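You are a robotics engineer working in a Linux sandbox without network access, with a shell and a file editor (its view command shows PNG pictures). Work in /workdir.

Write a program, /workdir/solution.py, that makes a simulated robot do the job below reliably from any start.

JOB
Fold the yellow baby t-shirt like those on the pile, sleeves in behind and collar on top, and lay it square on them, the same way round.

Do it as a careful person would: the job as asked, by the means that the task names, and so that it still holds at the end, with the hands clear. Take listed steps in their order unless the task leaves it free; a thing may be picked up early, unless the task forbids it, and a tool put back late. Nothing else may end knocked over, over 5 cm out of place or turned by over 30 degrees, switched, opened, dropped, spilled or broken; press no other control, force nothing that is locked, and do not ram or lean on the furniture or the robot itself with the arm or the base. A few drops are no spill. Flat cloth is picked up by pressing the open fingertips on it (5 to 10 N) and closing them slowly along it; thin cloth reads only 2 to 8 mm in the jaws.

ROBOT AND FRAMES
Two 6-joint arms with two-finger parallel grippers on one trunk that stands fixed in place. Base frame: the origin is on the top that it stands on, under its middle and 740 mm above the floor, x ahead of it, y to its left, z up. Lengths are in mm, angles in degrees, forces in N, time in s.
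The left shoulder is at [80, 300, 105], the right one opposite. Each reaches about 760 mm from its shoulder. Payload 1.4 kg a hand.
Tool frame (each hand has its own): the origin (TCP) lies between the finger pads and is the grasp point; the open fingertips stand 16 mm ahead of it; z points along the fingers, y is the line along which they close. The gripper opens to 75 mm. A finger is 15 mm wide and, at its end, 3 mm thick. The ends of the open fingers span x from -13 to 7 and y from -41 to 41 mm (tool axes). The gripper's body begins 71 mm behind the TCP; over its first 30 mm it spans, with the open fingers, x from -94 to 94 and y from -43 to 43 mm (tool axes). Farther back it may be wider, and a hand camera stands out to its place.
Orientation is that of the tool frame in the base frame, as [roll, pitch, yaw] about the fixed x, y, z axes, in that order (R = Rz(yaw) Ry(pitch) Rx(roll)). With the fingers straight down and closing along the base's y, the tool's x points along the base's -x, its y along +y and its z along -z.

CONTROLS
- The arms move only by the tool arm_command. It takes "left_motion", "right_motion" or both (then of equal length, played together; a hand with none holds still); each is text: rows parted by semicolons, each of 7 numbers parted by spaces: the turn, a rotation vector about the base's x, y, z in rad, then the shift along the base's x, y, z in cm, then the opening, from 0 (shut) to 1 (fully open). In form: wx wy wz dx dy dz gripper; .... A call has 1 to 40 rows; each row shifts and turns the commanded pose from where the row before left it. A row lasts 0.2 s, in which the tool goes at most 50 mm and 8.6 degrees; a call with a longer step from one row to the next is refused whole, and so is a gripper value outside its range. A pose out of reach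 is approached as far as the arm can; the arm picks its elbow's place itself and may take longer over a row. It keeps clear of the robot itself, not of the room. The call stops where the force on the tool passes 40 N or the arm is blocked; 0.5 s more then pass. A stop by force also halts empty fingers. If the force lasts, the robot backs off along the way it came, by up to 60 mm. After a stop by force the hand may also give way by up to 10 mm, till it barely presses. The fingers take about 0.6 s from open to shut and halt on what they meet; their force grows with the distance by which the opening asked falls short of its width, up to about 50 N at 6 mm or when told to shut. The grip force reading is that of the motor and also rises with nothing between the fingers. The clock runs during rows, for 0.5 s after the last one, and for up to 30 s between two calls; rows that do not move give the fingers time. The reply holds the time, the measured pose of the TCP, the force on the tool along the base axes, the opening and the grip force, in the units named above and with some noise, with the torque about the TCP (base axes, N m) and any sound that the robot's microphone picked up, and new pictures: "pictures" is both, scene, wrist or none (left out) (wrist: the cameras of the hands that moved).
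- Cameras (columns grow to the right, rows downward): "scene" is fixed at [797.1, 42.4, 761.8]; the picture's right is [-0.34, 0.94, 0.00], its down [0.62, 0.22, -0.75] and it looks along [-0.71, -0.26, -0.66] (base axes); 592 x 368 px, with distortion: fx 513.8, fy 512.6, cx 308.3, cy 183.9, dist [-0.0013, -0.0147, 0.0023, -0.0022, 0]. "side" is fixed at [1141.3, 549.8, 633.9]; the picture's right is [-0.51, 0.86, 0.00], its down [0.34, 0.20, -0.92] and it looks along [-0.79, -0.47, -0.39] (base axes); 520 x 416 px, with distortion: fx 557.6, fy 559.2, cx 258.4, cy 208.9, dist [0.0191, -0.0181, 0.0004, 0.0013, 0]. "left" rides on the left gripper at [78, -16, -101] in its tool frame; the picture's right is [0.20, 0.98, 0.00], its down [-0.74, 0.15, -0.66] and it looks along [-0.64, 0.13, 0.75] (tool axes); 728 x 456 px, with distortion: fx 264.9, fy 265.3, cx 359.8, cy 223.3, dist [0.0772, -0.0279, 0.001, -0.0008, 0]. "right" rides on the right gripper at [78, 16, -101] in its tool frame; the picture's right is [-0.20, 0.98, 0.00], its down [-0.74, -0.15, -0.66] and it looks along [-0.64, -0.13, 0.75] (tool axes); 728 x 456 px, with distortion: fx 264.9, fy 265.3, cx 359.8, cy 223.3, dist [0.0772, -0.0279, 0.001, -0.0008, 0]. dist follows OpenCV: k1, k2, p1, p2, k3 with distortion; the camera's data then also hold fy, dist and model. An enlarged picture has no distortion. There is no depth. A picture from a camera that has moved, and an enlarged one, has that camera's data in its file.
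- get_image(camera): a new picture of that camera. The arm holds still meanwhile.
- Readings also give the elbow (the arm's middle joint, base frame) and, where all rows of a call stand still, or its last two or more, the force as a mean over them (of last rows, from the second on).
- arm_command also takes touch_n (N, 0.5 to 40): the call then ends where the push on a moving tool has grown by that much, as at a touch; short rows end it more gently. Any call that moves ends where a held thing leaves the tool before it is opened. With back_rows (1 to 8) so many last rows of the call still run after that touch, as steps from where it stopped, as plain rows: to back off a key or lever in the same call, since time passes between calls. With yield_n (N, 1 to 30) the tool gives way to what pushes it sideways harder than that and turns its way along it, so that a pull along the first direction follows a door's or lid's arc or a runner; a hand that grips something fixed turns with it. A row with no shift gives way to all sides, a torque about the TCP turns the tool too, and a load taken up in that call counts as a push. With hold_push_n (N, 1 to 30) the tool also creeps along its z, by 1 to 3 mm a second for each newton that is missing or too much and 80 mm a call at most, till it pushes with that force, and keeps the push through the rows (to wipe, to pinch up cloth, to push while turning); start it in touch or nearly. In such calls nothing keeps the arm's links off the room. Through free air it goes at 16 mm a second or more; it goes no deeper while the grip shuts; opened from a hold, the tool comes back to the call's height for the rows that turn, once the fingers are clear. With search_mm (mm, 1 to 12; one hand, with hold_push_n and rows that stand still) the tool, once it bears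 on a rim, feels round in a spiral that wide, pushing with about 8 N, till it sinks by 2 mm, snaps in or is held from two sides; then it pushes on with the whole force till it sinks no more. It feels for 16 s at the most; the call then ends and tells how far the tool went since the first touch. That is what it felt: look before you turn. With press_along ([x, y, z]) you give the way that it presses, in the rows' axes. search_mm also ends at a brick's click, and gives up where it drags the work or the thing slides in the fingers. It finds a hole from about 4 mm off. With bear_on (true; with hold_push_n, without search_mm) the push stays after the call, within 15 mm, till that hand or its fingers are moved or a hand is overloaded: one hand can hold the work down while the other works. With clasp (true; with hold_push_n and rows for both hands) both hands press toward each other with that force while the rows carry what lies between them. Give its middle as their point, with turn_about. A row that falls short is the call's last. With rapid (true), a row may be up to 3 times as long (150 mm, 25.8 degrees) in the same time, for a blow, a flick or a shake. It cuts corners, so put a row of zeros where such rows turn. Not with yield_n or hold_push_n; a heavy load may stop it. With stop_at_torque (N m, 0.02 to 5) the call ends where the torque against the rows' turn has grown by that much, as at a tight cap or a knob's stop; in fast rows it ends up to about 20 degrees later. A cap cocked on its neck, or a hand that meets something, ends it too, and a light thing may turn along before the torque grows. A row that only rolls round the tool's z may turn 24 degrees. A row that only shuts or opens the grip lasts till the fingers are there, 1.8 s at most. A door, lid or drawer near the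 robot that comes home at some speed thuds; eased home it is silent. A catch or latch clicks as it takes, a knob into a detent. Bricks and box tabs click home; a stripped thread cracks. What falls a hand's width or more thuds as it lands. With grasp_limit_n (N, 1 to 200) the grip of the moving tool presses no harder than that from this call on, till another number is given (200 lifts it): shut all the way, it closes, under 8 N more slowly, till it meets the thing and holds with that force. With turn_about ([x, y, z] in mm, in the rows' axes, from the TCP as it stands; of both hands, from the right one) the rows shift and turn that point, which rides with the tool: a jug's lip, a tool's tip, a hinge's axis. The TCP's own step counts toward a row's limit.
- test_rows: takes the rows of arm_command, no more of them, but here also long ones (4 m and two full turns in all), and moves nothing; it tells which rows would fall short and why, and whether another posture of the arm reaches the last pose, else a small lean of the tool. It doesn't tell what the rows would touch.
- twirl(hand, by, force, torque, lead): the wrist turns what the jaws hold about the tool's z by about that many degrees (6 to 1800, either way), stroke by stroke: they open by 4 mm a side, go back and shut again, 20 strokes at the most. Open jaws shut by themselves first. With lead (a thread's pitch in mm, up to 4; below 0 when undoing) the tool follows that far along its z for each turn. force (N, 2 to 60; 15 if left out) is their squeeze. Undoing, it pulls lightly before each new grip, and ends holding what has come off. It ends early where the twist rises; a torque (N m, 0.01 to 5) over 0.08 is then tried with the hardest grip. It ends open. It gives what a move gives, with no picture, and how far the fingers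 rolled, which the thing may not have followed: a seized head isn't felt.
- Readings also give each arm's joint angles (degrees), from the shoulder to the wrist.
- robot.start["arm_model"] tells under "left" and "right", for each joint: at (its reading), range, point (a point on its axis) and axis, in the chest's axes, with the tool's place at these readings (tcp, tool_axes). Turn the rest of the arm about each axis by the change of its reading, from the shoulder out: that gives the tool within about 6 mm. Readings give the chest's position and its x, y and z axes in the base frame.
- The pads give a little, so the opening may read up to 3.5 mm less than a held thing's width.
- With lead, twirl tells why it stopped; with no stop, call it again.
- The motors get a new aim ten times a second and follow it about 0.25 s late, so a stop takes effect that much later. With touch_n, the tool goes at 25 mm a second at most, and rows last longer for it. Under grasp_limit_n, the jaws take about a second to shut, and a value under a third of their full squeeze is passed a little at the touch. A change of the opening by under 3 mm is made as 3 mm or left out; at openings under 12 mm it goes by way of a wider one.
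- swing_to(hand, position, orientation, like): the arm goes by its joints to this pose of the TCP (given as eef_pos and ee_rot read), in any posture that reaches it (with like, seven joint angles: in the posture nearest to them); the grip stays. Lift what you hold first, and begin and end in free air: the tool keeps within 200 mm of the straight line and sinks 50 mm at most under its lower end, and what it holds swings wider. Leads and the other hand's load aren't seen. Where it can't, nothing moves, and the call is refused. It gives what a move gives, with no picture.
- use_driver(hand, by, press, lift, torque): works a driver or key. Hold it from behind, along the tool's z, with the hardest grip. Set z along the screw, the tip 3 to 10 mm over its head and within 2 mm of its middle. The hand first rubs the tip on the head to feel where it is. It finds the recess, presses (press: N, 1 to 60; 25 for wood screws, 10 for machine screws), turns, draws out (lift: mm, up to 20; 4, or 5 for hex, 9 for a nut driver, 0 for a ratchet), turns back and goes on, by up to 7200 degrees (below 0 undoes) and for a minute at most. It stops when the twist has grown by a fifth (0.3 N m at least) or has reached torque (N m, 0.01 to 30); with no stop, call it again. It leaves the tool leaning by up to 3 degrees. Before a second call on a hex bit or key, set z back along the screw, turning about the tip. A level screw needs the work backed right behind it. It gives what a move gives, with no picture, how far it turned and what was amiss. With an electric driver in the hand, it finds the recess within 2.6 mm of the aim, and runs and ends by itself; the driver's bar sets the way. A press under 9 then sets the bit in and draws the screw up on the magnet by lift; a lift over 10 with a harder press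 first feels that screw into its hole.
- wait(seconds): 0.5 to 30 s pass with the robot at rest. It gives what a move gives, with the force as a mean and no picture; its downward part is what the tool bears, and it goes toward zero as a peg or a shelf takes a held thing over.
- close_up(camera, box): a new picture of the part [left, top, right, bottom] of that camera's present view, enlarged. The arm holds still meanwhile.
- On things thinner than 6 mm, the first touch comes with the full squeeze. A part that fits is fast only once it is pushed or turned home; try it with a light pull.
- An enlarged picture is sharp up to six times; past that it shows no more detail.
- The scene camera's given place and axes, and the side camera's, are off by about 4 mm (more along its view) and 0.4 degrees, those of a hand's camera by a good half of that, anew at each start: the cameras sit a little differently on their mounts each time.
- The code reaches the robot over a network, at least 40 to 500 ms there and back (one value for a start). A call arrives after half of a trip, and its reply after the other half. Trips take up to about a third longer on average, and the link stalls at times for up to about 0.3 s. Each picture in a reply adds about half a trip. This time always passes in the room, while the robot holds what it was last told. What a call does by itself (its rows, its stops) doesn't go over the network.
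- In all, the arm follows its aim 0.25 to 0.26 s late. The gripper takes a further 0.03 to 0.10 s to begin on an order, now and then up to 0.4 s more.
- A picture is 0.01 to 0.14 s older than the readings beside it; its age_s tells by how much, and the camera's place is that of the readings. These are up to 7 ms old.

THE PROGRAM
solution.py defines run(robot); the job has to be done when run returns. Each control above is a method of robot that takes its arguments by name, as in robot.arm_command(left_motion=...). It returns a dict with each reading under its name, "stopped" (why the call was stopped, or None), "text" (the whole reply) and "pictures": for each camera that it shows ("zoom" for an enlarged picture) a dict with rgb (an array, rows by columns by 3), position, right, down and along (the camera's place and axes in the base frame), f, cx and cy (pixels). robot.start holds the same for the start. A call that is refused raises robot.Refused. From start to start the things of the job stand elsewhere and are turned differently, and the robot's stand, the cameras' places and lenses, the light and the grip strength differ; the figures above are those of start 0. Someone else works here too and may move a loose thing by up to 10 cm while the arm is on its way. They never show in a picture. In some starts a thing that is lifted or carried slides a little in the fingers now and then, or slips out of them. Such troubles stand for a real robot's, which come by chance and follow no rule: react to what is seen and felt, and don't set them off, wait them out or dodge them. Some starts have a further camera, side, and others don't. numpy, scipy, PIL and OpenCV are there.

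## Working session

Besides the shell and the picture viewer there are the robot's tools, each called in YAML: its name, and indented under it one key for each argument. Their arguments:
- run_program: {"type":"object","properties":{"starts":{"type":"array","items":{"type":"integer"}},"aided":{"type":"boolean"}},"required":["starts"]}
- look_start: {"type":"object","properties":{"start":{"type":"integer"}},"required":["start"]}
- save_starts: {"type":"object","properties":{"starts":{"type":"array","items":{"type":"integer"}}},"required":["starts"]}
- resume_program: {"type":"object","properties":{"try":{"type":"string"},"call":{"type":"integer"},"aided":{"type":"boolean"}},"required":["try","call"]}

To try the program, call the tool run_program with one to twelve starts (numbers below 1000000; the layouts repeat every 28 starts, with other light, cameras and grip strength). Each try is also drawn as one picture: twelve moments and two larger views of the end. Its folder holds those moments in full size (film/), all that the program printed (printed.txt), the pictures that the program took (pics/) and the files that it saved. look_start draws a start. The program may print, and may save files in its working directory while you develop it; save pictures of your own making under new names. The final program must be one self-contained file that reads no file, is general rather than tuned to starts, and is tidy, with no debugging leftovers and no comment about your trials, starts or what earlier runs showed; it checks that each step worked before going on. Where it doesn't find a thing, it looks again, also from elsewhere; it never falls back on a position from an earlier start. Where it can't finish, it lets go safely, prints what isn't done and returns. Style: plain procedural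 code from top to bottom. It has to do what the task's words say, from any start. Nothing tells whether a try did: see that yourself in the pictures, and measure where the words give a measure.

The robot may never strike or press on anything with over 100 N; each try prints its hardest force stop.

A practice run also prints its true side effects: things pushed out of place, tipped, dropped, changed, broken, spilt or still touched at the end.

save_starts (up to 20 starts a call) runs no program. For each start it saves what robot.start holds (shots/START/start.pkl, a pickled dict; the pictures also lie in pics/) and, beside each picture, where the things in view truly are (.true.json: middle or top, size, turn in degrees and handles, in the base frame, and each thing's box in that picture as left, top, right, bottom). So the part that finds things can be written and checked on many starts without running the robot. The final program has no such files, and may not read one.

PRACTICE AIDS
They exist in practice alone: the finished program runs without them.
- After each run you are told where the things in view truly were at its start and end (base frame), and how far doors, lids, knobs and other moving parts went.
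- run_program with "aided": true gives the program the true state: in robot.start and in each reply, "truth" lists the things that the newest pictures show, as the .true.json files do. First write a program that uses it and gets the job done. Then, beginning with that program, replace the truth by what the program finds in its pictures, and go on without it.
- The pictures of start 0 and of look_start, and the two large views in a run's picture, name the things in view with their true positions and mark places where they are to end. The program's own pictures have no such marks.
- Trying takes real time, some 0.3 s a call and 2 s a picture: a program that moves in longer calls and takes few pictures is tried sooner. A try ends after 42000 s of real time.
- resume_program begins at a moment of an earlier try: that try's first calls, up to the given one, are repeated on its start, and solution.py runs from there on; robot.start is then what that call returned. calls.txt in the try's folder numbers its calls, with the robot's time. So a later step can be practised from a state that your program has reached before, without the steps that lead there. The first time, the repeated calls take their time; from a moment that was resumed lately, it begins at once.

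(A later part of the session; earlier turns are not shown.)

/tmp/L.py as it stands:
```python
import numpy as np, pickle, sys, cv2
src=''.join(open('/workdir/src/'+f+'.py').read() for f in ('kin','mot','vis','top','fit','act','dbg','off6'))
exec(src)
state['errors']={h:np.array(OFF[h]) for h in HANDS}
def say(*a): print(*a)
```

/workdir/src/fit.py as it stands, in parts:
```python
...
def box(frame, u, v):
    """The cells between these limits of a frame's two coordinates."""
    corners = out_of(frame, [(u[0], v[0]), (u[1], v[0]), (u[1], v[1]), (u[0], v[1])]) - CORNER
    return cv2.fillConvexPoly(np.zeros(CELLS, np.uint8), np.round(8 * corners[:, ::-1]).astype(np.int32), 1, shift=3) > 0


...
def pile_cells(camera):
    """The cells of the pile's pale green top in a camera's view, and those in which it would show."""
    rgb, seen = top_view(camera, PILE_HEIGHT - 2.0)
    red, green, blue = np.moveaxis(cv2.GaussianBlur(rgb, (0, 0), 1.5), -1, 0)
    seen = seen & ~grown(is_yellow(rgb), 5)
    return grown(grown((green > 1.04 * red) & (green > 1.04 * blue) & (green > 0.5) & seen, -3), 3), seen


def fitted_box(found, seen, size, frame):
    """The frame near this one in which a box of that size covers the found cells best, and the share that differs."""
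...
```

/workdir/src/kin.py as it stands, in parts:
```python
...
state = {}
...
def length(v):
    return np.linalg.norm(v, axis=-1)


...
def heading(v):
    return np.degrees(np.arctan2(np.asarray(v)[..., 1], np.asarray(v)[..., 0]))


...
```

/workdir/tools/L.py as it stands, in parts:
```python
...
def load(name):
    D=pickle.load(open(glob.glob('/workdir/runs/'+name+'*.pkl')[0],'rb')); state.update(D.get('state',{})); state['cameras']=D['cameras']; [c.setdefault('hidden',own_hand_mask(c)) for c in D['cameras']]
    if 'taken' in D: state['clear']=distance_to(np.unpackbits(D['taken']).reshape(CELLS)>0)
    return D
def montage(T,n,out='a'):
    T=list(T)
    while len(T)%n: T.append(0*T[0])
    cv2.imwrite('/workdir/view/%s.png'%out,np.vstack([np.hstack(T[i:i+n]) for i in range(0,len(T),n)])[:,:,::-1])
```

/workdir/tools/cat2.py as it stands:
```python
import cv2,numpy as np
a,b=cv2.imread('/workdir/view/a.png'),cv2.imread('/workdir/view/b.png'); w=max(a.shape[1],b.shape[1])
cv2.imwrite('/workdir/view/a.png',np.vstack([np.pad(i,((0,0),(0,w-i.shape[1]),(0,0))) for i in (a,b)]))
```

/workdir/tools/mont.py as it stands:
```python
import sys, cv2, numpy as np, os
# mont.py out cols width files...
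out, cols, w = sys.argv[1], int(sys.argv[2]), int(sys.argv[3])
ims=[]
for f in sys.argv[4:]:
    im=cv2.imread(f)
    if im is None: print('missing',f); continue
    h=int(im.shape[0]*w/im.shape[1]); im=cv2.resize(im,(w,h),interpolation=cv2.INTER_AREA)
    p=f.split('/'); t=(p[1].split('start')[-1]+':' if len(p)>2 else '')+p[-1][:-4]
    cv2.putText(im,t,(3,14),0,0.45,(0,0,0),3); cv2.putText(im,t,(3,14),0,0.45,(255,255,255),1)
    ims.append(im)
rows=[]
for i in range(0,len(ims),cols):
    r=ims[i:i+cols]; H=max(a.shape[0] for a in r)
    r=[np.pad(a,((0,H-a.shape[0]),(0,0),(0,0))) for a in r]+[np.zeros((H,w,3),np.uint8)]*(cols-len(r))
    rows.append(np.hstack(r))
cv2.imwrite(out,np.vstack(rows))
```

```bash
cd /workdir; cat src/act.py src/dbg.py src/main0.py src/res.py src/e23.py src/e24.py
```

```text
# ---------------------------------------------------------------- planning a pinch and a carry

SCOOP = 0.2  # this tilt for each mm of cloth sets the outer finger on the table while the inner one is on the cloth
PINCH = 2  # the number of the stop at which the fingers close
# Releases, as steps of (back against the hand's tilt, up, share of that tilt, opening).
BRUSH_OFF = (0.0, 0.0, 1.0, 24.0), (8.0, 2.0, 1.0, 40.0), (18.0, 10.0, 0.6, 56.0), (8.0, 70.0, 0.6, 56.0)
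SLIP_OFF = (0.0, 0.0, 1.0, 24.0), (0.0, 2.0, 1.0, 30.0), (7.0, 10.0, 1.0, 36.0), (35.0, 55.0, 1.0, 36.0)
LIFT_OFF = (0.0, 0.0, 1.0, 16.0), (0.0, 2.0, 1.0, 26.0), (3.0, 10.0, 1.0, 28.0), (15.0, 55.0, 0.7, 32.0)


def stop(xy, z, turn=0.0, tilt=(0.0, 0.0)):
    """A place of the fingertips, with the hand's turn since the pinch and its wished tilt."""
    return [xy[0], xy[1], z, turn, *tilt]


def floor_at(spot):
    return PILE_HEIGHT * (np.abs(into(state["pile"], spot)) < state["pile size"] / 2).all()


def action(spots, inwards, ways, release, opening=44.0, slack=25.0, thick=10.0, edge=True):
    """A job for each spot: pinch there, closing along inward give or take slack, carry along the stops of way, and release.

    With edge the inner finger is set on the spot; without, the fingers close on it from the two sides.
    """
    stops = [np.array([stop(spot, floor_at(spot) + z) for spot in spots]) for z in (thick + 65.0, thick + 14.0, 0.0, 14.0)]
    marks = [PINCH]
    for goal in np.swapaxes(np.array(ways, float), 0, 1):
        count = max(length((goal - stops[-1])[:, :3]).max() / 110.0, np.abs(goal - stops[-1])[:, 3].max() / 25.0)
        stops += list(np.linspace(stops[-1], goal, int(count) + 2)[1:])
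        marks.append(len(stops) - 1)
    openings = np.r_[opening * (np.arange(len(stops)) <= PINCH), [step[3] for step in release]]
    stops += [goal + [stop(-back * unit(tilt), rise, 0.0, (share - 1.0) * tilt) for tilt in goal[:, 4:]] for back, rise, share, _ in release]
    return [dict(number=i, spot=np.asarray(spots[i], float), end=goal[i, :2], inward=unit(inwards[i]), stops=own, marks=marks,
                 opening=opening, openings=openings, slack=slack, thick=thick, edge=edge) for i, own in enumerate(np.swapaxes(stops, 0, 1))]


def yaw_for(hand, job, sense):
    way = bearing(hand, job["spot"])
    return way + wrap(heading(job["inward"]) - 90.0 * (sense + 1 - job["edge"]) - way)


def slant_of(sense, angles):
    yaw, lean, tilt = np.moveaxis(angles, -1, 0)
    return lean[..., None] * toward(yaw) + sense * tilt[..., None] * toward(yaw + 90.0)


def route_for(job, sense, angles):
    """A hand's places and axes for its (yaw, lean, tilt) at each stop."""
    axes = tool_axes(angles[..., 0], slant_of(sense, angles))
    places = tcp_for(job["stops"][:, :3], axes, job["openings"])
    places[..., :PINCH + 1, :2] -= sense * toward(angles[..., :PINCH + 1, 0] + 90.0) * job["edge"] * job["opening"] / 2.0
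    return places, axes


def awkwardness(hand, job, sense, angles):
    stops, (yaw, lean, tilt) = job["stops"], np.moveaxis(angles, -1, 0)
    twist = yaw - stops[:, 3]
    steady = np.r_[0.3, 1.0, 1.5, 0.3, np.full(len(stops) - 5, 0.12)]
    return np.concatenate([0.02 * lean, 0.02 * tilt, 0.05 * lean[..., [PINCH]],
                           0.15 * ((slant_of(sense, angles) * unit(stops[:, 4:])).sum(-1) - length(stops[:, 4:])),
                           0.08 * (yaw[..., [PINCH]] - yaw_for(hand, job, sense)), 0.05 * (twist[..., -8:] - twist[..., [PINCH]]),
                           *(steady * np.diff(angle) for angle in (twist, lean, tilt))], -1)


def planned(jobs, senses):
    """The plan for these jobs of the hands with the least awkward angles that leave the arms room, or None."""
    count = len(next(iter(jobs.values()))["stops"])
    if len(jobs) == 2 and unit((jobs["left"]["stops"] - jobs["right"]["stops"])[:, :2])[:, 1].min() < -0.75:
        return None
    start, free = np.zeros((2, count, len(jobs), 3))
    for i, (hand, job) in enumerate(jobs.items()):
        ways, yaw = bearing(hand, job["stops"]), yaw_for(hand, job, senses[i])
        if abs(yaw - ways[PINCH]) > 112.0 + job["slack"]:
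            return None
        rolls = np.clip(yaw + job["stops"][:, 3] - ways, -100.0, 100.0)
        start[:, i], free[:, i] = np.c_[ways + rolls, 20.0 * toward(-rolls) * [1.0, senses[i]]], (100.0, 80.0, 80.0)
        start[PINCH, i], free[PINCH, i] = (yaw, 0.0, SCOOP * job["thick"] * job["edge"]), (job["slack"], 45.0, 0.1)

    def routes(x):
        return {hand: route_for(jobs[hand], senses[i], x.reshape(*x.shape[:-1], *start.shape)[..., i, :]) for i, hand in enumerate(jobs)}

    def room(x):
        own, balls = zip(*(room_for(hand, *route) for hand, route in routes(x).items()))
        apart = gaps(*balls, *(arm_balls(hand, PARKED[hand]) for hand in HANDS if hand not in jobs))
        return np.concatenate([*own, (apart - APART) / 2.0], -1)

    def cramped(x):
        return 2.0 * np.maximum(0.0, 5.5 - room(x))

    def awkward(x):
        angles = x.reshape(*x.shape[:-1], *start.shape)
        return np.concatenate([awkwardness(hand, jobs[hand], senses[i], angles[..., i, :]) for i, hand in enumerate(jobs)], -1)

    def slopes(x):
        by_stop = cramped(x + 0.01 * np.tile(np.eye(start[0].size), count)) - cramped(x)
        return np.vstack([block_diag(*np.moveaxis(by_stop, 0, -1)), (awkward(x + 0.01 * np.eye(len(x))) - awkward(x)).T]) / 0.01

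    fit = least_squares(lambda x: np.r_[cramped(x).ravel(), awkward(x)], start.ravel(), slopes,
                        ((start - free).ravel(), (start + free).ravel()), ftol=3e-3, max_nfev=40)
    note_why(list(jobs), senses, round(fit.cost), room(fit.x).min(1).round(), room(fit.x).argmin(1))
    for hand, (places, axes) in routes(fit.x).items():
        tips = places[PINCH] + (FINGERTIPS + np.outer(SIDES, [0.0, jobs[hand]["opening"] / 2, 0.0])) @ axes[PINCH].T
        if clear_of_things(tips).min() < 11.0 and not floor_at(jobs[hand]["spot"]):
            return None
    return dict(cost=fit.cost, jobs=jobs, senses=senses, routes=routes(fit.x)) if room(fit.x).min() > 1.5 else None


def first_plan(actions, most=np.inf):
    """The best plan, with either hand in either job, for the first of these actions that has one; else None."""
    for jobs in actions:
        plans = [planned(dict(zip(hands, jobs)), senses) for hands in itertools.permutations(HANDS, len(jobs))
                 for senses in itertools.product(SIDES, repeat=len(jobs))]
        plans = [plan for plan in plans if plan and plan["cost"] < most]
        if plans:
            return min(plans, key=lambda plan: plan["cost"])
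    return None


def replanned(plan, actions):
    """The plan for the first of these actions that the hands can do with the same grips; else None."""
    plans = (planned({hand: jobs[job["number"]] for hand, job in plan["jobs"].items()}, plan["senses"]) for jobs in actions)
    return next(filter(None, plans), None)


# ---------------------------------------------------------------- pinching and carrying

def holds(hand):
    return width(hand) > 1.0 and state["last"][hand + "_grip_force"] > 3.5


def let_go(hands):
    poses = {hand: pose(hand) for hand in hands}
    move({hand: [(p + (rise + 22.0 * abs(axes[2, 1])) * UP, axes, 44.0) for rise in (0.0, 2.0, 30.0)] for hand, (p, axes) in poses.items()})


def pinch(jobs, routes, deeper):
    """Presses the open fingertips on the cloth and closes them along it."""
    def over(hand, shift):
        places, axes = routes[hand]
        return places[PINCH] + shift + at(deeper * jobs[hand]["inward"], 0.0), axes[PINCH], jobs[hand]["opening"]

    if not (move({hand: [over(hand, (job["thick"] + 14.0) * UP)] for hand, job in jobs.items()})
            and move({hand: [over(hand, at(0.8 * lag(hand), z)) for z in (14.0, 0.0)] for hand in jobs})):
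        return
    rows = {}
    for hand, job in jobs.items():
        wide, count = job["opening"], round(job["opening"] / 12.0)
        along = at(routes[hand][1][PINCH, :, 1], 0.0)
        along *= 1.0 if along[:2] @ job["inward"] > 0 else -1.0
        rows[hand] = [(np.zeros(3), 0.5 * along * side, wide) for side in (-1, 1) * 2]
        rows[hand] += [(np.zeros(3), (0.45 * wide / count if job["edge"] and i < count else 1.2 * (-1) ** i) * along,
                        max(0.0, 1.0 - (i + 1) / count) * wide) for i in range(count + 1)]
    if not send(rows, hold_push_n=9.0, press_along=[0, 0, -1]):
        move({hand: [(pose(hand)[0] + rise * UP, pose(hand)[1], 0.0) for rise in (1.0, 2.0, 3.0)] for hand in jobs})


def grab(plan, mask):
    """Goes over the plan's spots and, if the shirt still lies as in mask, pinches them; tells whether all hands hold."""
    jobs, routes = plan["jobs"], plan["routes"]
    keep(plan, mask)
    goals = {hand: joints_for(hand, places[0], axes[0])[0] for hand, (places, axes) in routes.items()}
    cameras = views_from({**PARKED, **goals}, max(job["opening"] for job in jobs.values()))
    height = floor_at(points_of(mask).mean(0)) + 0.6 * max(job["thick"] for job in jobs.values())
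    state["moved"] = has_moved(mask, cameras, height) and not state.get("moved")
    if state["moved"]:
        say("MOVED")
        return False
    for deeper in (0.0, 5.0, -3.0):
        pinch(jobs, routes, deeper)
        jobs = {hand: job for hand, job in jobs.items() if not holds(hand)}
        if not jobs:
            return True
        say("MISSED", *jobs)
        let_go(jobs)
    let_go(routes)
    return False


def stops_of(plan, first, last):
    """The numbers of the stops that lead from one stop of the action's way to another; 0 is the pinch."""
    marks = next(iter(plan["jobs"].values()))["marks"]
    return list(range(marks[first] + 1, marks[last] + 1))


def paths_of(plan, numbers):
    return {hand: [(places[i], axes[i], plan["jobs"][hand]["openings"][i]) for i in numbers] for hand, (places, axes) in plan["routes"].items()}


def carry(plan, first=0, last=-1):
    """Carries the cloth along a part of the way, also if some of it slips out; tells whether all hands still hold it."""
    routes, numbers = plan["routes"], stops_of(plan, first, last)
    for attempt in range(4):
        if not numbers or move(paths_of(plan, numbers)):
            return all(map(holds, routes))
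        nearest = np.argmin(sum(length(places[numbers] - pose(hand)[0]) for hand, (places, _) in routes.items()))
        numbers = numbers[nearest + 1:]
    return False


def finish(plan, first=0):
    """Carries the cloth to the end of the way and lets go; tells whether it was held till then."""
    held = carry(plan, first)
    if not move(paths_of(plan, range(-4, 0))):
        let_go(plan["routes"])
    say("  held", held)
    return held

import time, pickle, json, traceback
np.set_printoptions(precision=0, suppress=True, linewidth=200)
T0 = time.time()
def say(*a):
    with open('log.txt', 'a') as f: print(*[round(float(x), 2) if isinstance(x, (float, np.floating)) else x for x in a], file=f)
def log(rows, options, r):
    s = ' | '.join('%s %s lag%s F%s w%.1f/%d' % (h[0], np.round(pose(h)[0] + pose(h)[1] @ FINGERTIPS).astype(int), np.round(lag(h)).astype(int), np.round(r[h + '_wrist_force']).astype(int), width(h), r[h + '_grip_force']) for h in rows)
    keys = tuple(k + ':' for k in r if 'reach' not in k and 'sound' not in k) + ('left joints allow', 'right joints allow')
    extra = [l for l in r['text'].split('\n') if l.strip() and not l.startswith(keys)]
    say('  t%.1f real%.0f n%d %s %s %s' % (r['time_s'], time.time() - T0, len(next(iter(rows.values()))), s, 'PUSH' * ('hold_push_n' in options), ('!! ' + ' '.join(extra)[:300]) * bool(extra)))
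    note(r)
def note(r):
    for t in r.get('truth', []) or []:
        if t['name'] == 'baby t-shirt': state['truth'] = t
def note_why(*a): state['why'] = state.get('why', [])[-30:] + [a]
def why():
    for w in state.pop('why', []): say('WHY', *w)
def merged(cameras):
    out = np.zeros(CELLS + (3,))
    for c in cameras[::-1]:
        rgb, seen = top_view(c); out[seen] = rgb[seen]
    out[(state['clear'] > 1) & (state['clear'] < 2.5)] = (0, 2, 2)
    return out
def shown(rgb, mask=None, marks=()):
    im = np.clip(rgb * 125, 0, 255).astype(np.uint8).copy()
    if mask is not None: im[mask & ~grown(mask, -1)] = (255, 0, 255)
    for k, m in enumerate(marks):
        c = cell(m); cv2.circle(im, (int(c[1]), int(c[0])), 5, [(255, 0, 0), (0, 0, 255), (0, 255, 0), (0, 255, 255), (255, 255, 255), (0, 0, 0)][k % 6], -1)
    (x0, y0), (x1, y1) = cell([60, -440]), cell([540, 240])
    return im[x0:x1, y0:y1][::-1, ::-1]
def keep_views(tag, cameras, **more):
    n = state['kept'] = state.get('kept', 0) + 1; name = 'top%02d_%s' % (n, tag)
    pickle.dump(dict(cameras=cameras, state={k: v for k, v in state.items() if k not in ('robot', 'last', 'why', 'cameras', 'clear')}, taken=np.packbits(state['clear'] < 1), time=state['last']['time_s'], **more), open(name + '.pkl', 'wb'))
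    return name
def keep_cameras(cameras): state['cameras'] = cameras
def keep(plan, mask):
    tag = traceback.extract_stack()[-3].name if plan else 'end'; jobs = [plan['jobs'][h] for h in HANDS if h in plan['jobs']] if plan else []
    name = keep_views(tag, state['cameras'], plan=plan)
    cv2.imwrite(name + '.png', shown(merged(state['cameras']), mask, [j['spot'] for j in jobs] + [j['end'] for j in jobs])[:, :, ::-1])
    t = state.get('truth')
    say('KEPT', name, 't', state['last']['time_s'], 'area', int(mask.sum()), 'cost', plan and round(plan['cost']), t and [np.round(t[k]).astype(int).tolist() for k in ('own_corners', 'neck', 'top_z')] or '')
def zoom(point, size, cam='side'):
    if cam not in state['robot'].start['pictures'] and state['robot'].start['time_s'] < 1: cam = 'scene'
    c = look(cam); u, v = project(c, point); r = size / 2 * c['lens'][0, 0] / length(point - c['position']); h, w = c['rgb'].shape[:2]
    u, v = np.clip(u, r * 1.25, w - r * 1.25), np.clip(v, r, h - r)
    return state['robot'].close_up(camera=cam, box=[int(u - r * 1.25), int(v - r), int(u + r * 1.25), int(v + r)])

def run(robot):
    begin(robot)
    try:
        say('CAL', calibrate()); find_pile(); state['held'] = []
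        state['edge'] = table_edge(views_from(SURVEY)[0]); say('EDGE', state['edge']); state['farthest'] += 150.0 * (state['edge'] < FARTHEST)
        mask, frame = flatten()
        mask = fold(mask, frame)
        if mask is not None and stack(mask, heading(frame[1][0])):
            keep_views('done', views_from(ASIDE)); zoom(at(state['pile'][0], 50), 230)
    except Failed as e: print(e)
    keep(None, find_shirt()[1]); print('real', int(time.time() - T0))

def resume(robot):
    begin(robot); note(robot.start)
    state['errors'] = {h: np.array(e) for h, e in {'left': [0.041, 0.304, 0.154, -1.793, -0.004, -0.495, -5.921, 1.43, -0.215, -0.153, 0.054, -0.023, -4.336, 1.404, 0.865], 'right': [0.04, 0.861, 0.954, -4.584, -0.445, 0.405, -14.202, -0.3, 3.45, -0.066, 0.101, 0.023, 3.227, -0.608, -3.829]}.items()}
    state['grey'] = {h: np.array(e) for h, e in {'right': [169.0, 162.0, 153.0], 'left': [148.0, 148.0, 144.0]}.items()}
    state.update(edge=483.0, farthest=725.0, pile=frame_at([290.0329638247213, 194.30746975904782], 179.77753315113017)); state['pile size'] = np.array([159.28268713189007, 148.53191591061048])

def run(robot):
    resume(robot)
    cameras, mask = find_things(); frame = flat_frame(mask, hem_in(mask, []))
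    packet = fold(mask, frame)
    if packet and stack(*packet): lies_square()
    else: keep(None, find_things()[1])
    print('real', int(time.time() - T0))

def run(robot):
    resume(robot)
    cameras, mask = find_things(18.0)
    packet, size, fill = packet_in(mask, 0.0)
    plan = first_plan(turnings(mask, packet, size[0], state["pile"], 1))
    if grab(plan, mask):
        carry(plan, 0, 3); zoom(at(state["pile"][0], 150), 300); finish(plan, 3); lies_square()
    print('real', int(time.time() - T0))
```

```bash
cd /workdir; cat src/fold.py
```

```text
# ---------------------------------------------------------------- looking

SURVEY = {"left": np.array([-27.0, 7.0, 33.0, 88.0, -30.0, -105.0]),
          "right": np.array([-6.0, -9.0, 63.0, 88.0, 52.0, 88.0])}
ASIDE = {"left": np.array([27.0, -32.0, 73.0, 92.0, -24.0, -105.0]),
         "right": np.array([-27.0, -19.0, 62.0, 92.0, -36.0, -105.0])}


def find_table():
    """Notes the table's grey in each hand's camera, and how far ahead it ends."""
    cameras = views_from(SURVEY)
    state["edge"] = min(map(table_edge, cameras))
    state["farthest"] += 150.0 * (state["edge"] < FARTHEST)
    state["grey"] = {camera["hand"]: camera["grey"] for camera in cameras}
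    say("EDGE", list(map(table_edge, cameras)))


def find_things(height=8.0):
    """Notes where the pile and the basket stand; gives the cameras that have looked, and the shirt's cells."""
    for further in ([], [PARKED], [PARKED]):
        cameras, found = [], []
        for postures in (*further, ASIDE, SURVEY):
            views = views_from(postures) + ([look("scene")] if postures is PARKED else [])
            found += [(length(pile[0][0] - view["position"][:2]), pile) for view, pile in zip(views, map(pile_in, views)) if pile]
            cameras = views + cameras
        if found:
            state["pile"], state["pile size"] = min(found, key=lambda sight: sight[0])[1]
            say("  pile", state["pile"][0], heading(state["pile"][1][0]), state["pile size"])
        mask = shirt_mask(cameras, height)
        keep_cameras(cameras)
        if "pile" in state and mask.sum() > 6000:
            pile = box(state["pile"], *np.outer(state["pile size"] - 30.0, (-0.5, 0.5)))
            state["clear"] = np.minimum(distance_to(pile) - 15.0, distance_to(np.any(list(map(basket_cells, cameras[2:4])), 0))).clip(0.0)
            return cameras, mask
    raise Failed("the yellow t-shirt is not to be seen" if "pile" in state else "the pile of folded shirts is not to be seen")


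def lane(half):
    """The y about which something of this half width lies clear of pile and basket, and in reach of both hands."""
    taken = points_of(state["clear"] < 1.0)[:, 1]
    return np.clip(np.min(taken[taken > 0.0], initial=300.0) - 25.0 - half, -140.0, -50.0)


# ---------------------------------------------------------------- spreading the shirt out

def laying(spots, inwards, wide, apart, hang, end, line, run, **grip):
    """Lifts the shirt till it hangs, turns the spots' line, and draws it down over the length run to the frame end."""
    middle = np.mean(spots, 0)
    turn = wrap(line - heading(spots[0] - spots[-1])) * (len(spots) - 1)
    hub = out_of(end, (np.clip(into(end, middle)[0], 130.0, 200.0), 0.0))
    close, low = length(spots[0] - spots[-1]), min(hang, run - 20.0)
    way = [(0.85 * middle + 0.15 * hub, 80.0, 0.0, close, 0.0), ((middle + hub) / 2, 0.85 * hang, 0.4, close, 0.0),
           (hub, hang + 30.0, 1.0, close, 0.0), (hub, hang + 30.0, 1.0, wide, 0.0)]
    way += [(out_of(end, (u, 0.0)), z, 1.0, apart, tilt) for u, z, tilt in (
        (run, hang + 15.0, 0.0), (0.75 * run, low - 40.0, 0.0), (40.0, 25.0, 10.0), (0.0, 14.0, 15.0))]
    return action(spots, inwards, [[stop(xy + gap / 2 * toward(heading(spot - middle) + share * turn), z, share * turn, tilt * end[1][0])
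                                    for xy, z, share, gap, tilt in way] for spot in spots], BRUSH_OFF, **grip)


def aside():
    """Where a lay across the table ends, clear of the pile."""
    return frame_at((min(state["edge"] - 135.0, 310.0), lane(0.0) + 50.0), -90.0)


def spreadings(corners, edge, run, apart=None):
    """Ways to lay the shirt across the table by one corner, or toward the robot by two that are held that far apart."""
    spots, inwards = [point + (26.0 if edge else 14.0) * inward for point, inward, _ in corners], [inward for _, inward, _ in corners]
    if len(corners) == 1:
        ways = [(0.0, 0.0, 385.0, aside(), 0.0, run)]
    else:
        wide, spans = (apart, (apart, 0.88 * apart, 0.75 * apart)) if apart else (410.0, (330.0,))
        lines = sorted((90.0, -90.0), key=lambda line: abs(wrap(line - heading(spots[0] - spots[1]))))
        ways = [(wide, gap, 250.0 if wide > 300.0 else 290.0, frame_at((x, lane(gap / 2 + 40.0)), 0.0), line, 520.0 - x)
                for gap in spans for x in (190.0, 205.0, 230.0) for line in lines]
    return (laying(spots, inwards, *way, slack=45.0 if edge else 90.0, thick=28.0, edge=edge) for way in ways)


def span():
    left, right = (p + axes @ FINGERTIPS for p, axes in map(pose, HANDS))
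    return length(left - right)


def spread(mask):
    """Opens the shirt out: by two corners if they lie far apart, else by the one that hung lowest the last time."""
    held = state["held"] or [points_of(mask).mean(0)]
    corners = corners_of(mask & box(frame_at((0, 0), 0), (0, state["edge"]), (-900, 900)))

    def farthest_from(places):
        return sorted(corners, key=lambda corner: 0.8 * max(corner[2], 70.0) - length(corner[0] - places).min())

    least = 240.0 if mask.sum() > 50000 else state["least"]
    pairs = [(first, second) for first in farthest_from(held)[:2] for second in farthest_from([first[0]])
             if length(first[0] - held).min() > 70.0 and length(first[0] - second[0]) > least]
    for run, chosen, edge in itertools.product((430.0, 250.0), pairs + list(zip(farthest_from(held))), (True, False)):
        plan = first_plan(spreadings(chosen, edge, run))
        if plan:
            break
    else:
        raise Failed("no corner of the shirt is in reach")
    say("SPREAD", [(c[0].round(), round(c[2])) for c in chosen], round(length(chosen[0][0] - chosen[-1][0])), edge)
    state["least"] = min(state["least"] - 20.0, 335.0) if len(chosen) == 1 else np.inf
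    state["held"] = [point for point, _, _ in chosen]
    if not grab(plan, mask):
        return
    if len(chosen) == 2 and carry(plan, 0, 3):
        move(paths_of(plan, stops_of(plan, 3, 4)), speed=8.0, touch_n=6.0)
        say("  span", round(span()))
        plan = replanned(plan, spreadings(chosen, edge, run, span() - 14.0))
        if span() > 320.0:
            state["least"] = 200.0
    if not plan:
        let_go(HANDS)
        return
    finish(plan, 4 * (len(chosen) - 1))
    state["held"] = [job["end"] for job in plan["jobs"].values()]


def folding_place():
    """Where the hem is to lie: the body beside the pile, and the sleeve beyond it."""
    return frame_at((np.clip(state["pile"][0][0] - 115.0, 135.0, 200.0), max(lane(HALF_WIDTH + 12.0), -80.0)), 0.0)


def lay_by_hem(mask, hem, face_up):
    """Lays the shirt face down at the folding place or, where that needs too great a turn, part of the way round.

    Tells whether it was laid at the folding place.
    """
    spots = []
    for side in SIDES[::-1] if face_up else SIDES:
        v = side * (edge_at(mask, hem, 24.0, side) - 24.0)
        spots.append(out_of(hem, (extent(mask, hem, 0, v)[0] + 22.0, v)))
    apart, inwards, place = length(spots[0] - spots[1]) + 2.0, [hem[1][0]] * 2, folding_place()
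    end = out_of(place, (18.0, 0.0)), place[1]
    plan = direct = first_plan(laying(spots, inwards, apart, apart, 303.0, end, 90.0, run, slack=45.0) for run in (368.0, 340.0))
    plan = plan or first_plan(laying(spots, inwards, apart, apart, 303.0, aside(), 0.0, run, slack=45.0) for run in (340.0, 290.0, 240.0, 190.0))
    say("HEM", hem[0], round(heading(hem[1][0])), "up" * int(face_up), "direct" if direct else "turn" if plan else "none")
    if not plan:
        spread(mask)
    elif grab(plan, mask):
        finish(plan)
        state["held"] = [job["end"] for job in plan["jobs"].values()]
    return bool(direct)


def flat_frame(mask, hem):
    """The frame of the shirt if it lies flat with its sleeves out and its collar ahead, else None."""
    rows = np.array([30.0, 70.0, 110.0, 150.0])
    edges = np.array([extent(mask, hem, 1, u) for u in rows])
    slope, start = np.polyfit(rows, edges.mean(1), 1)
    frame = frame_at(out_of(hem, (0.0, start + 30.0 * slope)), heading(hem[1][0]) + np.degrees(slope) / 2)
    ends = [out_of(frame, (extent(mask, frame, 0, v)[1], v)) for v in (-85.0, -42.0, 0.0, 42.0, 85.0)]
    short = [(u - into(frame, end)[0]) * (end[0] < state["edge"] - 12.0) for u, end in zip((304, 325, 315, 325, 304), ends)]
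    sleeves = [(side * into(frame, points_of(mask))[:, 1]).max() for side in SIDES]
    say("  flat?", frame[0], round(heading(frame[1][0])), "widths", np.ptp(edges, axis=1), "short", np.array(short), "sleeves", np.array(sleeves))
    flat = np.ptp(edges, axis=1).min() > 2 * HALF_WIDTH - 22.0 and max(short) < 22.0 and min(sleeves) > 142.0
    return frame if flat and abs(heading(frame[1][0])) < 30.0 else None


def flatten():
    """Works on the shirt till it lies flat and face down; gives its cells and its frame."""
    lays = 0
    for step in range(10):
        cameras, mask = find_things()
        hem, face_up = hem_in(mask, state["held"]), shows_print(cameras, mask)
        frame = hem and not face_up and flat_frame(mask, hem)
        if frame and all(side_plan(mask, frame, side) for side in SIDES):
            return mask, frame
        if hem and lays < 6:
            lays += 1 + 2 * lay_by_hem(mask, hem, face_up)
        else:
            spread(mask)
            lays = 0
    raise Failed("the shirt does not come to lie flat")


# ---------------------------------------------------------------- folding and stacking

PACKET = np.array([172.0, 154.0])  # the length and width to which the shirt is folded
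ROWS = {"body": np.array([20.0, 60.0, 100.0]), "sleeve": np.array([150.0, 195.0, 240.0, 280.0])}


def edges_of(mask, frame, side, parts=ROWS):
    return np.array([edge_at(mask, frame, u, side) for part in parts for u in ROWS[part]])


def followed(frame, before, after, side):
    """The shirt's frame after a step that has left this side's edge as it was."""
    ahead = extent(after, frame, 0, 35.0 * side)[0] - extent(before, frame, 0, 35.0 * side)[0]
    rows = np.linspace(30.0, 170.0, 6)
    slope, start = np.polyfit(rows, [side * (edge_at(after, frame, u + ahead, side) - edge_at(before, frame, u, side)) for u in rows], 1)
    return frame_at(out_of(frame, (ahead, start)), heading(frame[1][0]) + np.degrees(slope))


def side_folds(mask, frame, side, parts):
    """Ways to turn these parts of one side onto the back."""
    points = into(frame, points_of(mask)) * [1.0, side]
    points = points[points[:, 0] > 170.0]
    cuff = points[points[:, 1] > points[:, 1].max() - 30.0, 0].mean()
    out, crease = side * frame[1][1], PACKET[1] / 2 + 25.0
    for low, opening in itertools.product((26.0, 45.0), (44.0, 32.0)):
        near, far = (edge_at(mask, frame, u, side) - 22.0 for u in (low, cuff))
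        arm, end = far - crease, PACKET[1] + 15.0 - near
        spots = {"body": (low, side * near), "sleeve": (cuff, side * far)}
        arches = {"body": [(near - 6, 25, 0), (near - 14, 38, 0), (end + 12, 46, 0), (end - 1, 44, 10), (end - 8, 33, 25), (end, 14, 35)],
                  "sleeve": [(far - 4, 25, 0), (far - 0.35 * arm, 0.75 * arm + 10, 0), (crease + 5, arm + 15, 0),
                             (crease - 0.45 * arm, 0.85 * arm + 15, 10), (crease - arm + 4, 42, 25), (crease - arm + 2, 20, 35)]}
        ways = [[stop(out_of(frame, (spots[part][0], side * v)), z, 0.0, tilt * out) for v, z, tilt in arches[part]] for part in parts]
        yield action(out_of(frame, [spots[part] for part in parts]), [-out, -out], ways, LIFT_OFF, opening, slack=30.0)


def side_plan(mask, frame, side):
    """The plan that folds what stands out on this side, with two hands or else a part at a time; None if nothing does."""
    parts = [part for part in ROWS if edges_of(mask, frame, side, [part]).max() > PACKET[1] / 2 + 28.0]
    return parts and (first_plan(side_folds(mask, frame, side, parts), 90.0) or first_plan(side_folds(mask, frame, side, parts[-1:])))


def half_folds(mask, frame):
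    """Ways to turn the hem of the narrowed shirt over onto its shoulders."""
    hem, chest = extent(mask, frame, 1, 28.0), extent(mask, frame, 1, 250.0)
    for inset in (24.0, 17.0, 11.0):
        spots, ways = [], []
        for v in hem + [inset, -inset]:
            start, end = extent(mask, frame, 0, v)[0] + 24.0, 2 * (SHIRT_LENGTH - PACKET[0]) - 46.0
            spots.append(out_of(frame, (start, v)))
            arch = [(0.02, 0.2, 0.0), (0.14, 0.4, 0.0), (0.5, 0.47, 5.0), (0.78, 0.39, 15.0), (0.94, 0.26, 25.0), (1.0, 0.13, 35.0)]
            ways.append([stop(out_of(frame, (start + share * (end - start), v + share * (chest - hem).mean())),
                              rise * (end - start), 0.0, -tilt * frame[1][0]) for share, rise, tilt in arch])
        yield action(spots, [frame[1][0]] * 2, ways, LIFT_OFF, opening=48.0, slack=35.0, thick=18.0)


def fold(mask, frame):
    """Folds the flat shirt into a packet that lies face down; gives its cells and frame, or None if a fold went wrong."""
    for side in SIDES:
        for attempt in range(4):
            plan = side_plan(mask, frame, side)
            if not plan:
                break
            say("SIDE", side, len(plan["jobs"]))
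            if grab(plan, mask):
                finish(plan)
            before, mask = mask, find_things(9.0)[1]
            frame = followed(frame, before, mask, -side)
            say("  edges", frame[0], round(heading(frame[1][0]), 1), edges_of(mask, frame, 1.0), edges_of(mask, frame, -1.0))
        if np.abs(edges_of(mask, frame, side) - PACKET[1] / 2).max() > 22.0:
            return None
    for attempt in range(3):
        plan = first_plan(half_folds(mask, frame))
        say("HALF")
        if plan and grab(plan, mask):
            finish(plan)
            return find_things(18.0)[1], frame
        before, mask = mask, find_things(9.0)[1]
        frame = followed(frame, before, mask, 1.0)
    return None


def packet_in(mask, way):
    """The frame in the middle of a packet's closed end that points about this way, its length and width, and how well it fills them."""
    middle, _, turn = cv2.minAreaRect(points_of(mask).astype(np.float32))
    frame = frame_at(middle, turn + 90.0 * np.round(wrap(way - turn) / 90.0))
    frame = fitted_box(mask, True, np.sqrt(12.0) * into(frame, points_of(mask)).std(0), frame)[0]
    size = np.ptp(np.percentile(into(frame, points_of(mask)), [0.2, 99.8], axis=0), axis=0)
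    return (out_of(frame, (extent(mask, frame, 0, 0.0)[0], 0.0)), frame[1]), size, mask.sum() / size.prod()


def turnings(mask, packet, long, goal, hands=2):
    """Ways to lift a packet by its closed end and to lay it down with its collar ahead in goal.

    If it points the other way, this turns it over.
    """
    turn = wrap(2.0 * (heading(goal[1][0]) - heading(packet[1][0]))) / 2.0
    corners = extent(mask, packet, 1, 35.0) + [24.0, -24.0]
    corners = corners if hands == 2 else corners.mean(keepdims=True)
    spots = out_of(packet, [(extent(mask, packet, 0, v)[0] + 32.0, v) for v in corners])
    floor, end, high = floor_at(goal[0]), 40.0 - long / 2, long + 28.0
    for over in (95.0, 80.0, 65.0, 50.0, 35.0):
        short = max(70.0 - over, 0.0)
        way = [(out_of(packet, (u, corners.mean())), floor_at(spots[0]) + z, 0.0, 0.0) for u, z in ((35.0, 100.0), (85.0, high + 10.0))]
        way += [(out_of(goal, (a, 0.0)), floor + z, turn, tilt) for a, z, tilt in (
            (over, high, 0.0), (0.7 * over, high - 45.0, 0.0), (end + 62.0 - short, 92.0, 10.0),
            (end + 22.0 - 0.7 * short, 52.0, 25.0), (end - 0.4 * short, 26.0, 35.0))]
        ways = [[stop(xy + v * toward(heading(packet[1][1]) + turned), z, turned, tilt * goal[1][0]) for xy, z, turned, tilt in way]
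                for v in corners - corners.mean()]
        yield action(spots, [packet[1][0]] * 2, ways, SLIP_OFF, opening=56.0, slack=8.0, thick=30.0)


def follow_pile(cameras):
    """Notes where the pile stands now, from pictures that show only a part of it."""
    for camera in cameras:
        found, seen = pile_cells(camera)
        frame, misfit = fitted_box(found & box(state["pile"], (-200, 200), (-200, 200)), seen, state["pile size"], state["pile"])
        say("  pile now", frame[0], heading(frame[1][0]), misfit, found.sum())
    keep_views("hover", cameras)


def stack(mask, frame):
    """Turns the packet over onto the pile; tells whether it got there."""
    packet, size, fill = packet_in(mask, heading(frame[1][0]))
    long = max(size[0], SHIRT_LENGTH - 4.0 - into(frame, packet[0])[0])
    say("PACKET", packet[0], heading(packet[1][0]), size, long, fill)
    plan = first_plan(turnings(mask, packet, long, state["pile"]))
    if not (plan and grab(plan, mask)):
        return False
    carry(plan, 0, 3)
    follow_pile([look(hand) for hand in HANDS])
    zoom(at(state["pile"][0], 110), 300)
    return finish(plan, 3)


def lies_square():
    cameras, mask = find_things(PILE_HEIGHT + 18.0)
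    pile = state["pile"]
    packet, size, fill = packet_in(mask, heading(pile[1][0]))
    collar, clear = collar_in(cameras, mask, PILE_HEIGHT + 25.0, [heading(packet[1][0])])
    edges = np.percentile(into(pile, points_of(mask)), [0.2, 99.8], axis=0).T
    say("RESULT", edges.ravel(), "turn", wrap(heading(packet[1][0]) - heading(pile[1][0])), size, fill, "collar", into(pile, collar[0]), clear)
    keep(None, mask)
    zoom(at(state["pile"][0], 50), 200)
```

```bash
cd /workdir; ls runs | tail -20; ls runs/051*; cat tools/L.py; cat tools/fv.py; grep -h "pile" runs/051*/log.txt
```

```text
044_start6
045_start6
046_start6
047_start10
047_start3
048_start1
048_start13
048_start18
048_start5
049_start0
049_start12
049_start16
049_start2
049_start21
049_start4
049_start7
049_start9
050_start9
051_start9
052_start9
calls.txt
film
film.png
log.txt
pics
printed.txt
solution.py
top01_fold.pkl
top01_fold.png
top02_fold.pkl
top02_fold.png
top03_fold.pkl
top03_fold.png
top04_stack.pkl
top04_stack.png
top05_hover.pkl
top06_end.pkl
top06_end.png
import numpy as np, pickle, sys, cv2, glob, json, os
exec(''.join(open('/workdir/src/'+f+'.py').read() for f in ('kin','mot','vis','top','fit','act','fold','dbg','off6')))
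state['errors']={h:np.array(OFF[h]) for h in HANDS}
state.update(edge=485., farthest=725., least=300., pile=frame_at((291,194),182), held=[], grey={}, clear=np.full(CELLS,999.)); state['pile size']=np.array([160.,150])
def say(*a): print(*[round(float(x), 2) if isinstance(x, (float, np.floating)) else x for x in a])
def load(name):
    D=pickle.load(open(glob.glob('/workdir/runs/'+name+'*.pkl')[0],'rb')); state.update(D.get('state',{})); state['cameras']=D['cameras']; [c.setdefault('hidden',own_hand_mask(c)) for c in D['cameras']]
    if 'taken' in D: state['clear']=distance_to(np.unpackbits(D['taken']).reshape(CELLS)>0)
    return D
def montage(T,n,out='a'):
    T=list(T)
    while len(T)%n: T.append(0*T[0])
    cv2.imwrite('/workdir/view/%s.png'%out,np.vstack([np.hstack(T[i:i+n]) for i in range(0,len(T),n)])[:,:,::-1])
# fv.py cols scale RUN/topNN ... : enlarged views around the shirt, both cameras with '+'
exec(open('/workdir/tools/L.py').read())
n,k=int(sys.argv[1]),float(sys.argv[2]); T=[]; R=int(os.environ.get('R',200))
for a in sys.argv[3:]:
  for f in sorted(glob.glob('/workdir/runs/'+a.rstrip('+')+'*.pkl')):
    D=load(f[14:-4]); cams=sorted(D['cameras'][:2],key=lambda c:c['hand']); z=float(os.environ.get('Z',10)); m=shirt_mask(D['cameras'],z); P=points_of(m); mid=(P.min(0)+P.max(0))/2
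    for c in cams[:1+a.endswith('+')]:
        im=np.clip(top_view(c,z)[0]*135,0,255).astype(np.uint8)
        for j in ((D.get('plan') or {}).get('jobs') or {}).values():
            for p,col in ((j['spot'],(255,0,0)),(j['end'],(0,0,255))): q=cell(p); cv2.circle(im,(int(q[1]),int(q[0])),2,col,-1)
        q=cell(mid); im=np.pad(im,((R,R),(R,R),(0,0)))[q[0]:q[0]+2*R,q[1]:q[1]+2*R][::-1,::-1]
        im=cv2.resize(im,None,fx=k,fy=k,interpolation=cv2.INTER_CUBIC); cv2.putText(im,f.split('start')[1][:-4],(3,14),0,0.5,(255,255,255),1); T.append(im)
montage(T,n)
  pile [291. 195.] 178.86 [160. 149.]
  pile [291. 194.] -179.71 [159. 149.]
  pile [292. 194.] 179.14 [160. 149.]
  pile [290. 194.] 179.78 [159. 149.]
  pile now [284. 206.] 179.85 0.06 1560
  pile now [284. 195.] 175.11 0.04 4196
```

```bash
cd /workdir; ls runs/051_start9/pics | tail -22; cat > /tmp/h1.py <<'E'
exec(open('/workdir/tools/L.py').read())
D=load('051_start9/top05')
T=[cv2.resize(c['rgb'],(728,456)) for c in D['cameras']]
montage(T,2)
E
python3 /tmp/h1.py; python3 tools/mont.py view/b.png 5 290 $(for i in 0 1 2 3 4 5 6 7 8 9 10 11 12 13 14 15 16 17 18 19; do echo shots/$i/pics/000_scene.png; done); python3 tools/cat2.py
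```

```text
096_right.json
096_right.png
102_left.json
102_left.png
103_right.json
103_right.png
104_side.json
104_side.png
105_zoom.json
105_zoom.png
109_left.json
109_left.png
109_right.json
109_right.png
110_left.json
110_left.png
110_right.json
110_right.png
111_side.json
111_side.png
112_zoom.json
112_zoom.png
```

View /workdir/view/a.png

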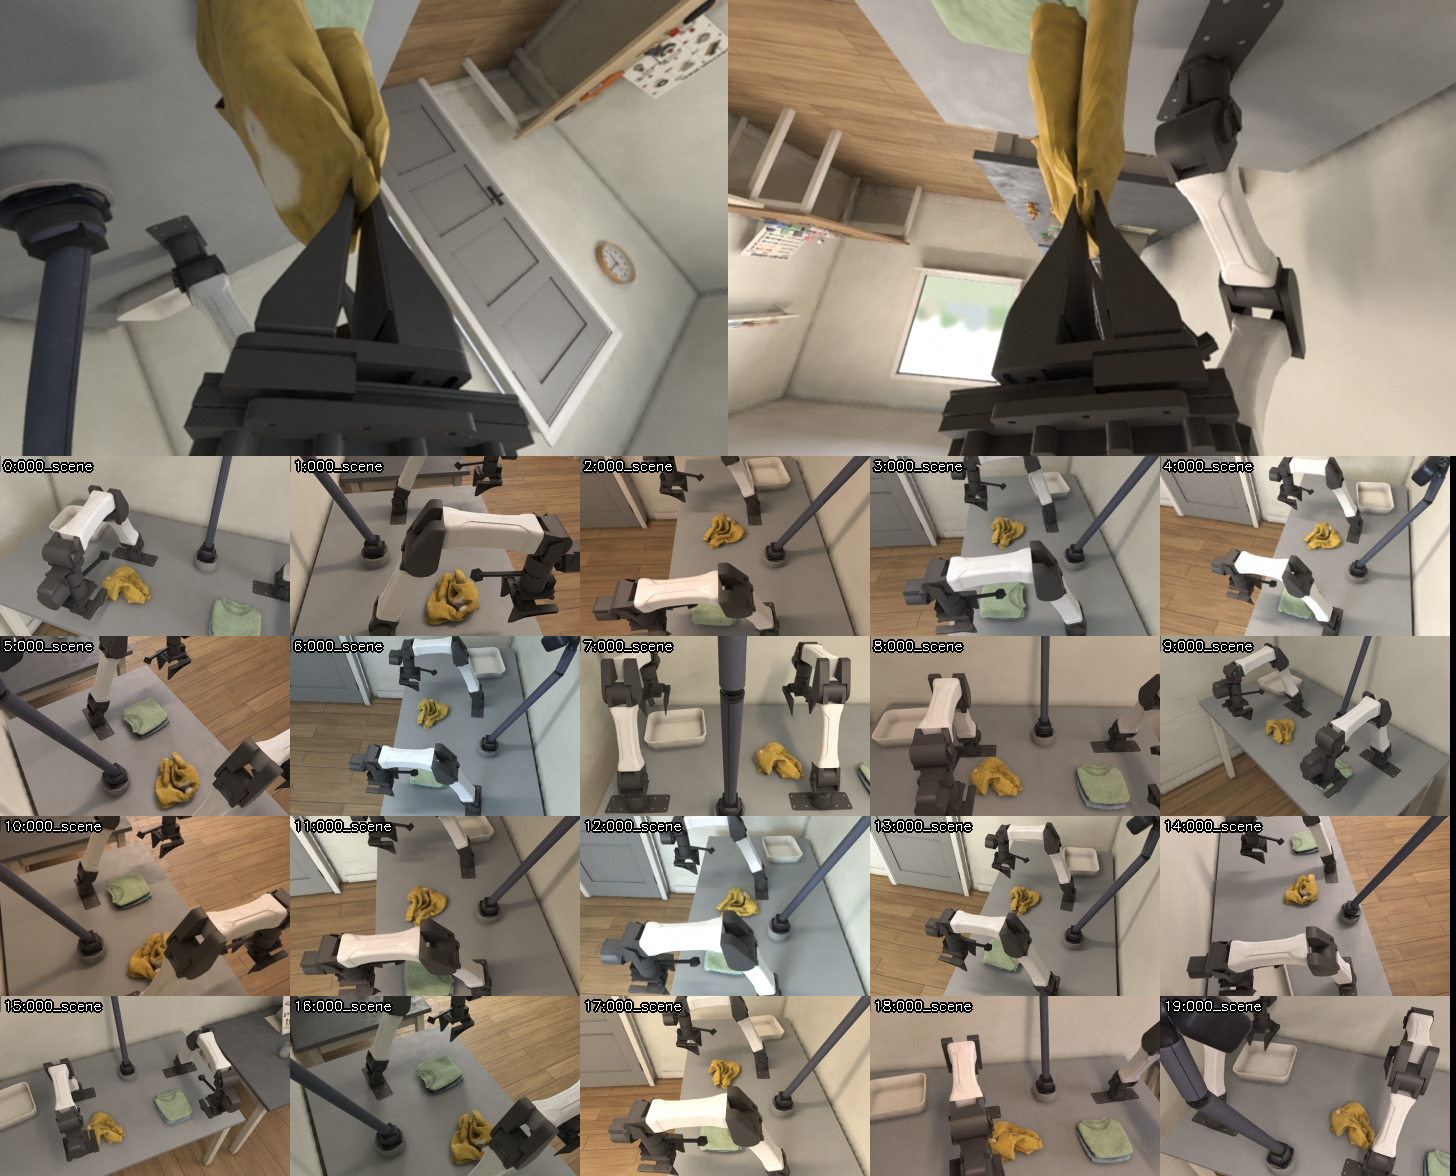

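```bash
cd /workdir; cat > /tmp/h2.py <<'E'
exec(open('/workdir/tools/L.py').read())
import sys
for name in ('051_start9/top04','049_start0/top02','049_start4/top02','049_start12/top02'):
  D=load(name); cams=D['cameras']
  if '051' in name: cams=cams+load('051_start9/top05')['cameras']+load('051_start9/top06')['cameras']
  print(name,state['pile'][0],heading(state['pile'][1][0]))
  for PILE_HEIGHT in (40.,34.,28.):
    full=[(length(p[0][0]-c['position'][:2]),p) for c,p in zip(cams,map(pile_in,cams)) if p]; fr,size=min(full,key=lambda s:s[0])[1]
    s='%d size %s '%(PILE_HEIGHT-2,size)
    for c in cams:
        found,seen=pile_cells(c); found&=box(fr,(-200,200),(-200,200))
        f,m=fitted_box(found,seen,size,fr); s+='| %s %.1f n%d m%.2f '%(f[0],heading(f[1][0])%360,found.sum()/100,m)
    print(s)
E
python3 /tmp/h2.py; python3 - <<'E'
import json
for s in (9,0,4,12):
    for t in json.load(open('/workdir/shots/%d/pics/000_scene.true.json'%s)) if True else []:
        print(s,t if isinstance(t,str) else {k:v for k,v in t.items() if k!='box'}) if 'fold' in str(t) or 'pile' in str(t) else None
E
```

```text
051_start9/top04 [290. 194.] 179.77753315113017
38 size [159. 149.] | [291. 185.] 180.9 n241 m0.08 | [292. 189.] 183.5 n151 m0.09 | [290. 194.] 179.8 n0 m0.00 | [290. 194.] 179.8 n240 m0.07 | [284. 206.] 179.8 n15 m0.06 | [284. 195.] 175.1 n41 m0.04 | [300. 204.] 183.1 n0 m2357.00 | [305. 194.] 179.8 n0 m35.00 | [290. 194.] 179.8 n0 m0.00 | [305. 194.] 179.8 n0 m2105.00 
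32 size [161. 151.] | [291. 189.] 181.8 n247 m0.08 | [292. 190.] 183.0 n155 m0.09 | [291. 192.] 179.6 n0 m0.00 | [291. 192.] 179.6 n247 m0.07 | [289. 197.] 179.5 n16 m0.06 | [286. 200.] 174.5 n44 m0.04 | [308. 209.] 176.2 n0 m2425.00 | [311. 201.] 177.2 n0 m38.00 | [291. 192.] 179.6 n0 m0.00 | [306. 192.] 179.6 n0 m2170.00 
26 size [163. 152.] | [291. 195.] 180.3 n254 m0.08 | [292. 192.] 183.3 n159 m0.09 | [292. 192.] 179.6 n0 m0.00 | [292. 192.] 179.6 n253 m0.07 | [293. 190.] 180.7 n17 m0.06 | [293. 203.] 178.6 n46 m0.06 | [305. 212.] 177.8 n0 m2512.00 | [311. 201.] 177.2 n0 m39.00 | [292. 192.] 179.6 n0 m0.00 | [307. 192.] 179.6 n0 m2243.00 
049_start0/top02 [268. 150.] 179.89022508184246
38 size [157. 150.] | [267. 145.] 180.4 n240 m0.08 | [269. 149.] 184.2 n210 m0.07 
32 size [159. 152.] | [266. 149.] 180.4 n246 m0.08 | [269. 150.] 184.2 n215 m0.07 
26 size [161. 154.] | [265. 152.] 181.5 n253 m0.08 | [269. 151.] 184.1 n220 m0.07 
049_start4/top02 [237. 227.] -173.52779685455414Traceback (most recent call last):
  File "/tmp/h2.py", line 8, in <module>
    full=[(length(p[0][0]-c['position'][:2]),p) for c,p in zip(cams,map(pile_in,cams)) if p]; fr,size=min(full,key=lambda s:s[0])[1]
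                                                                                                      ~~~^^^^^^^^^^^^^^^^^^^^^^^^
ValueError: min() iterable argument is empty
```

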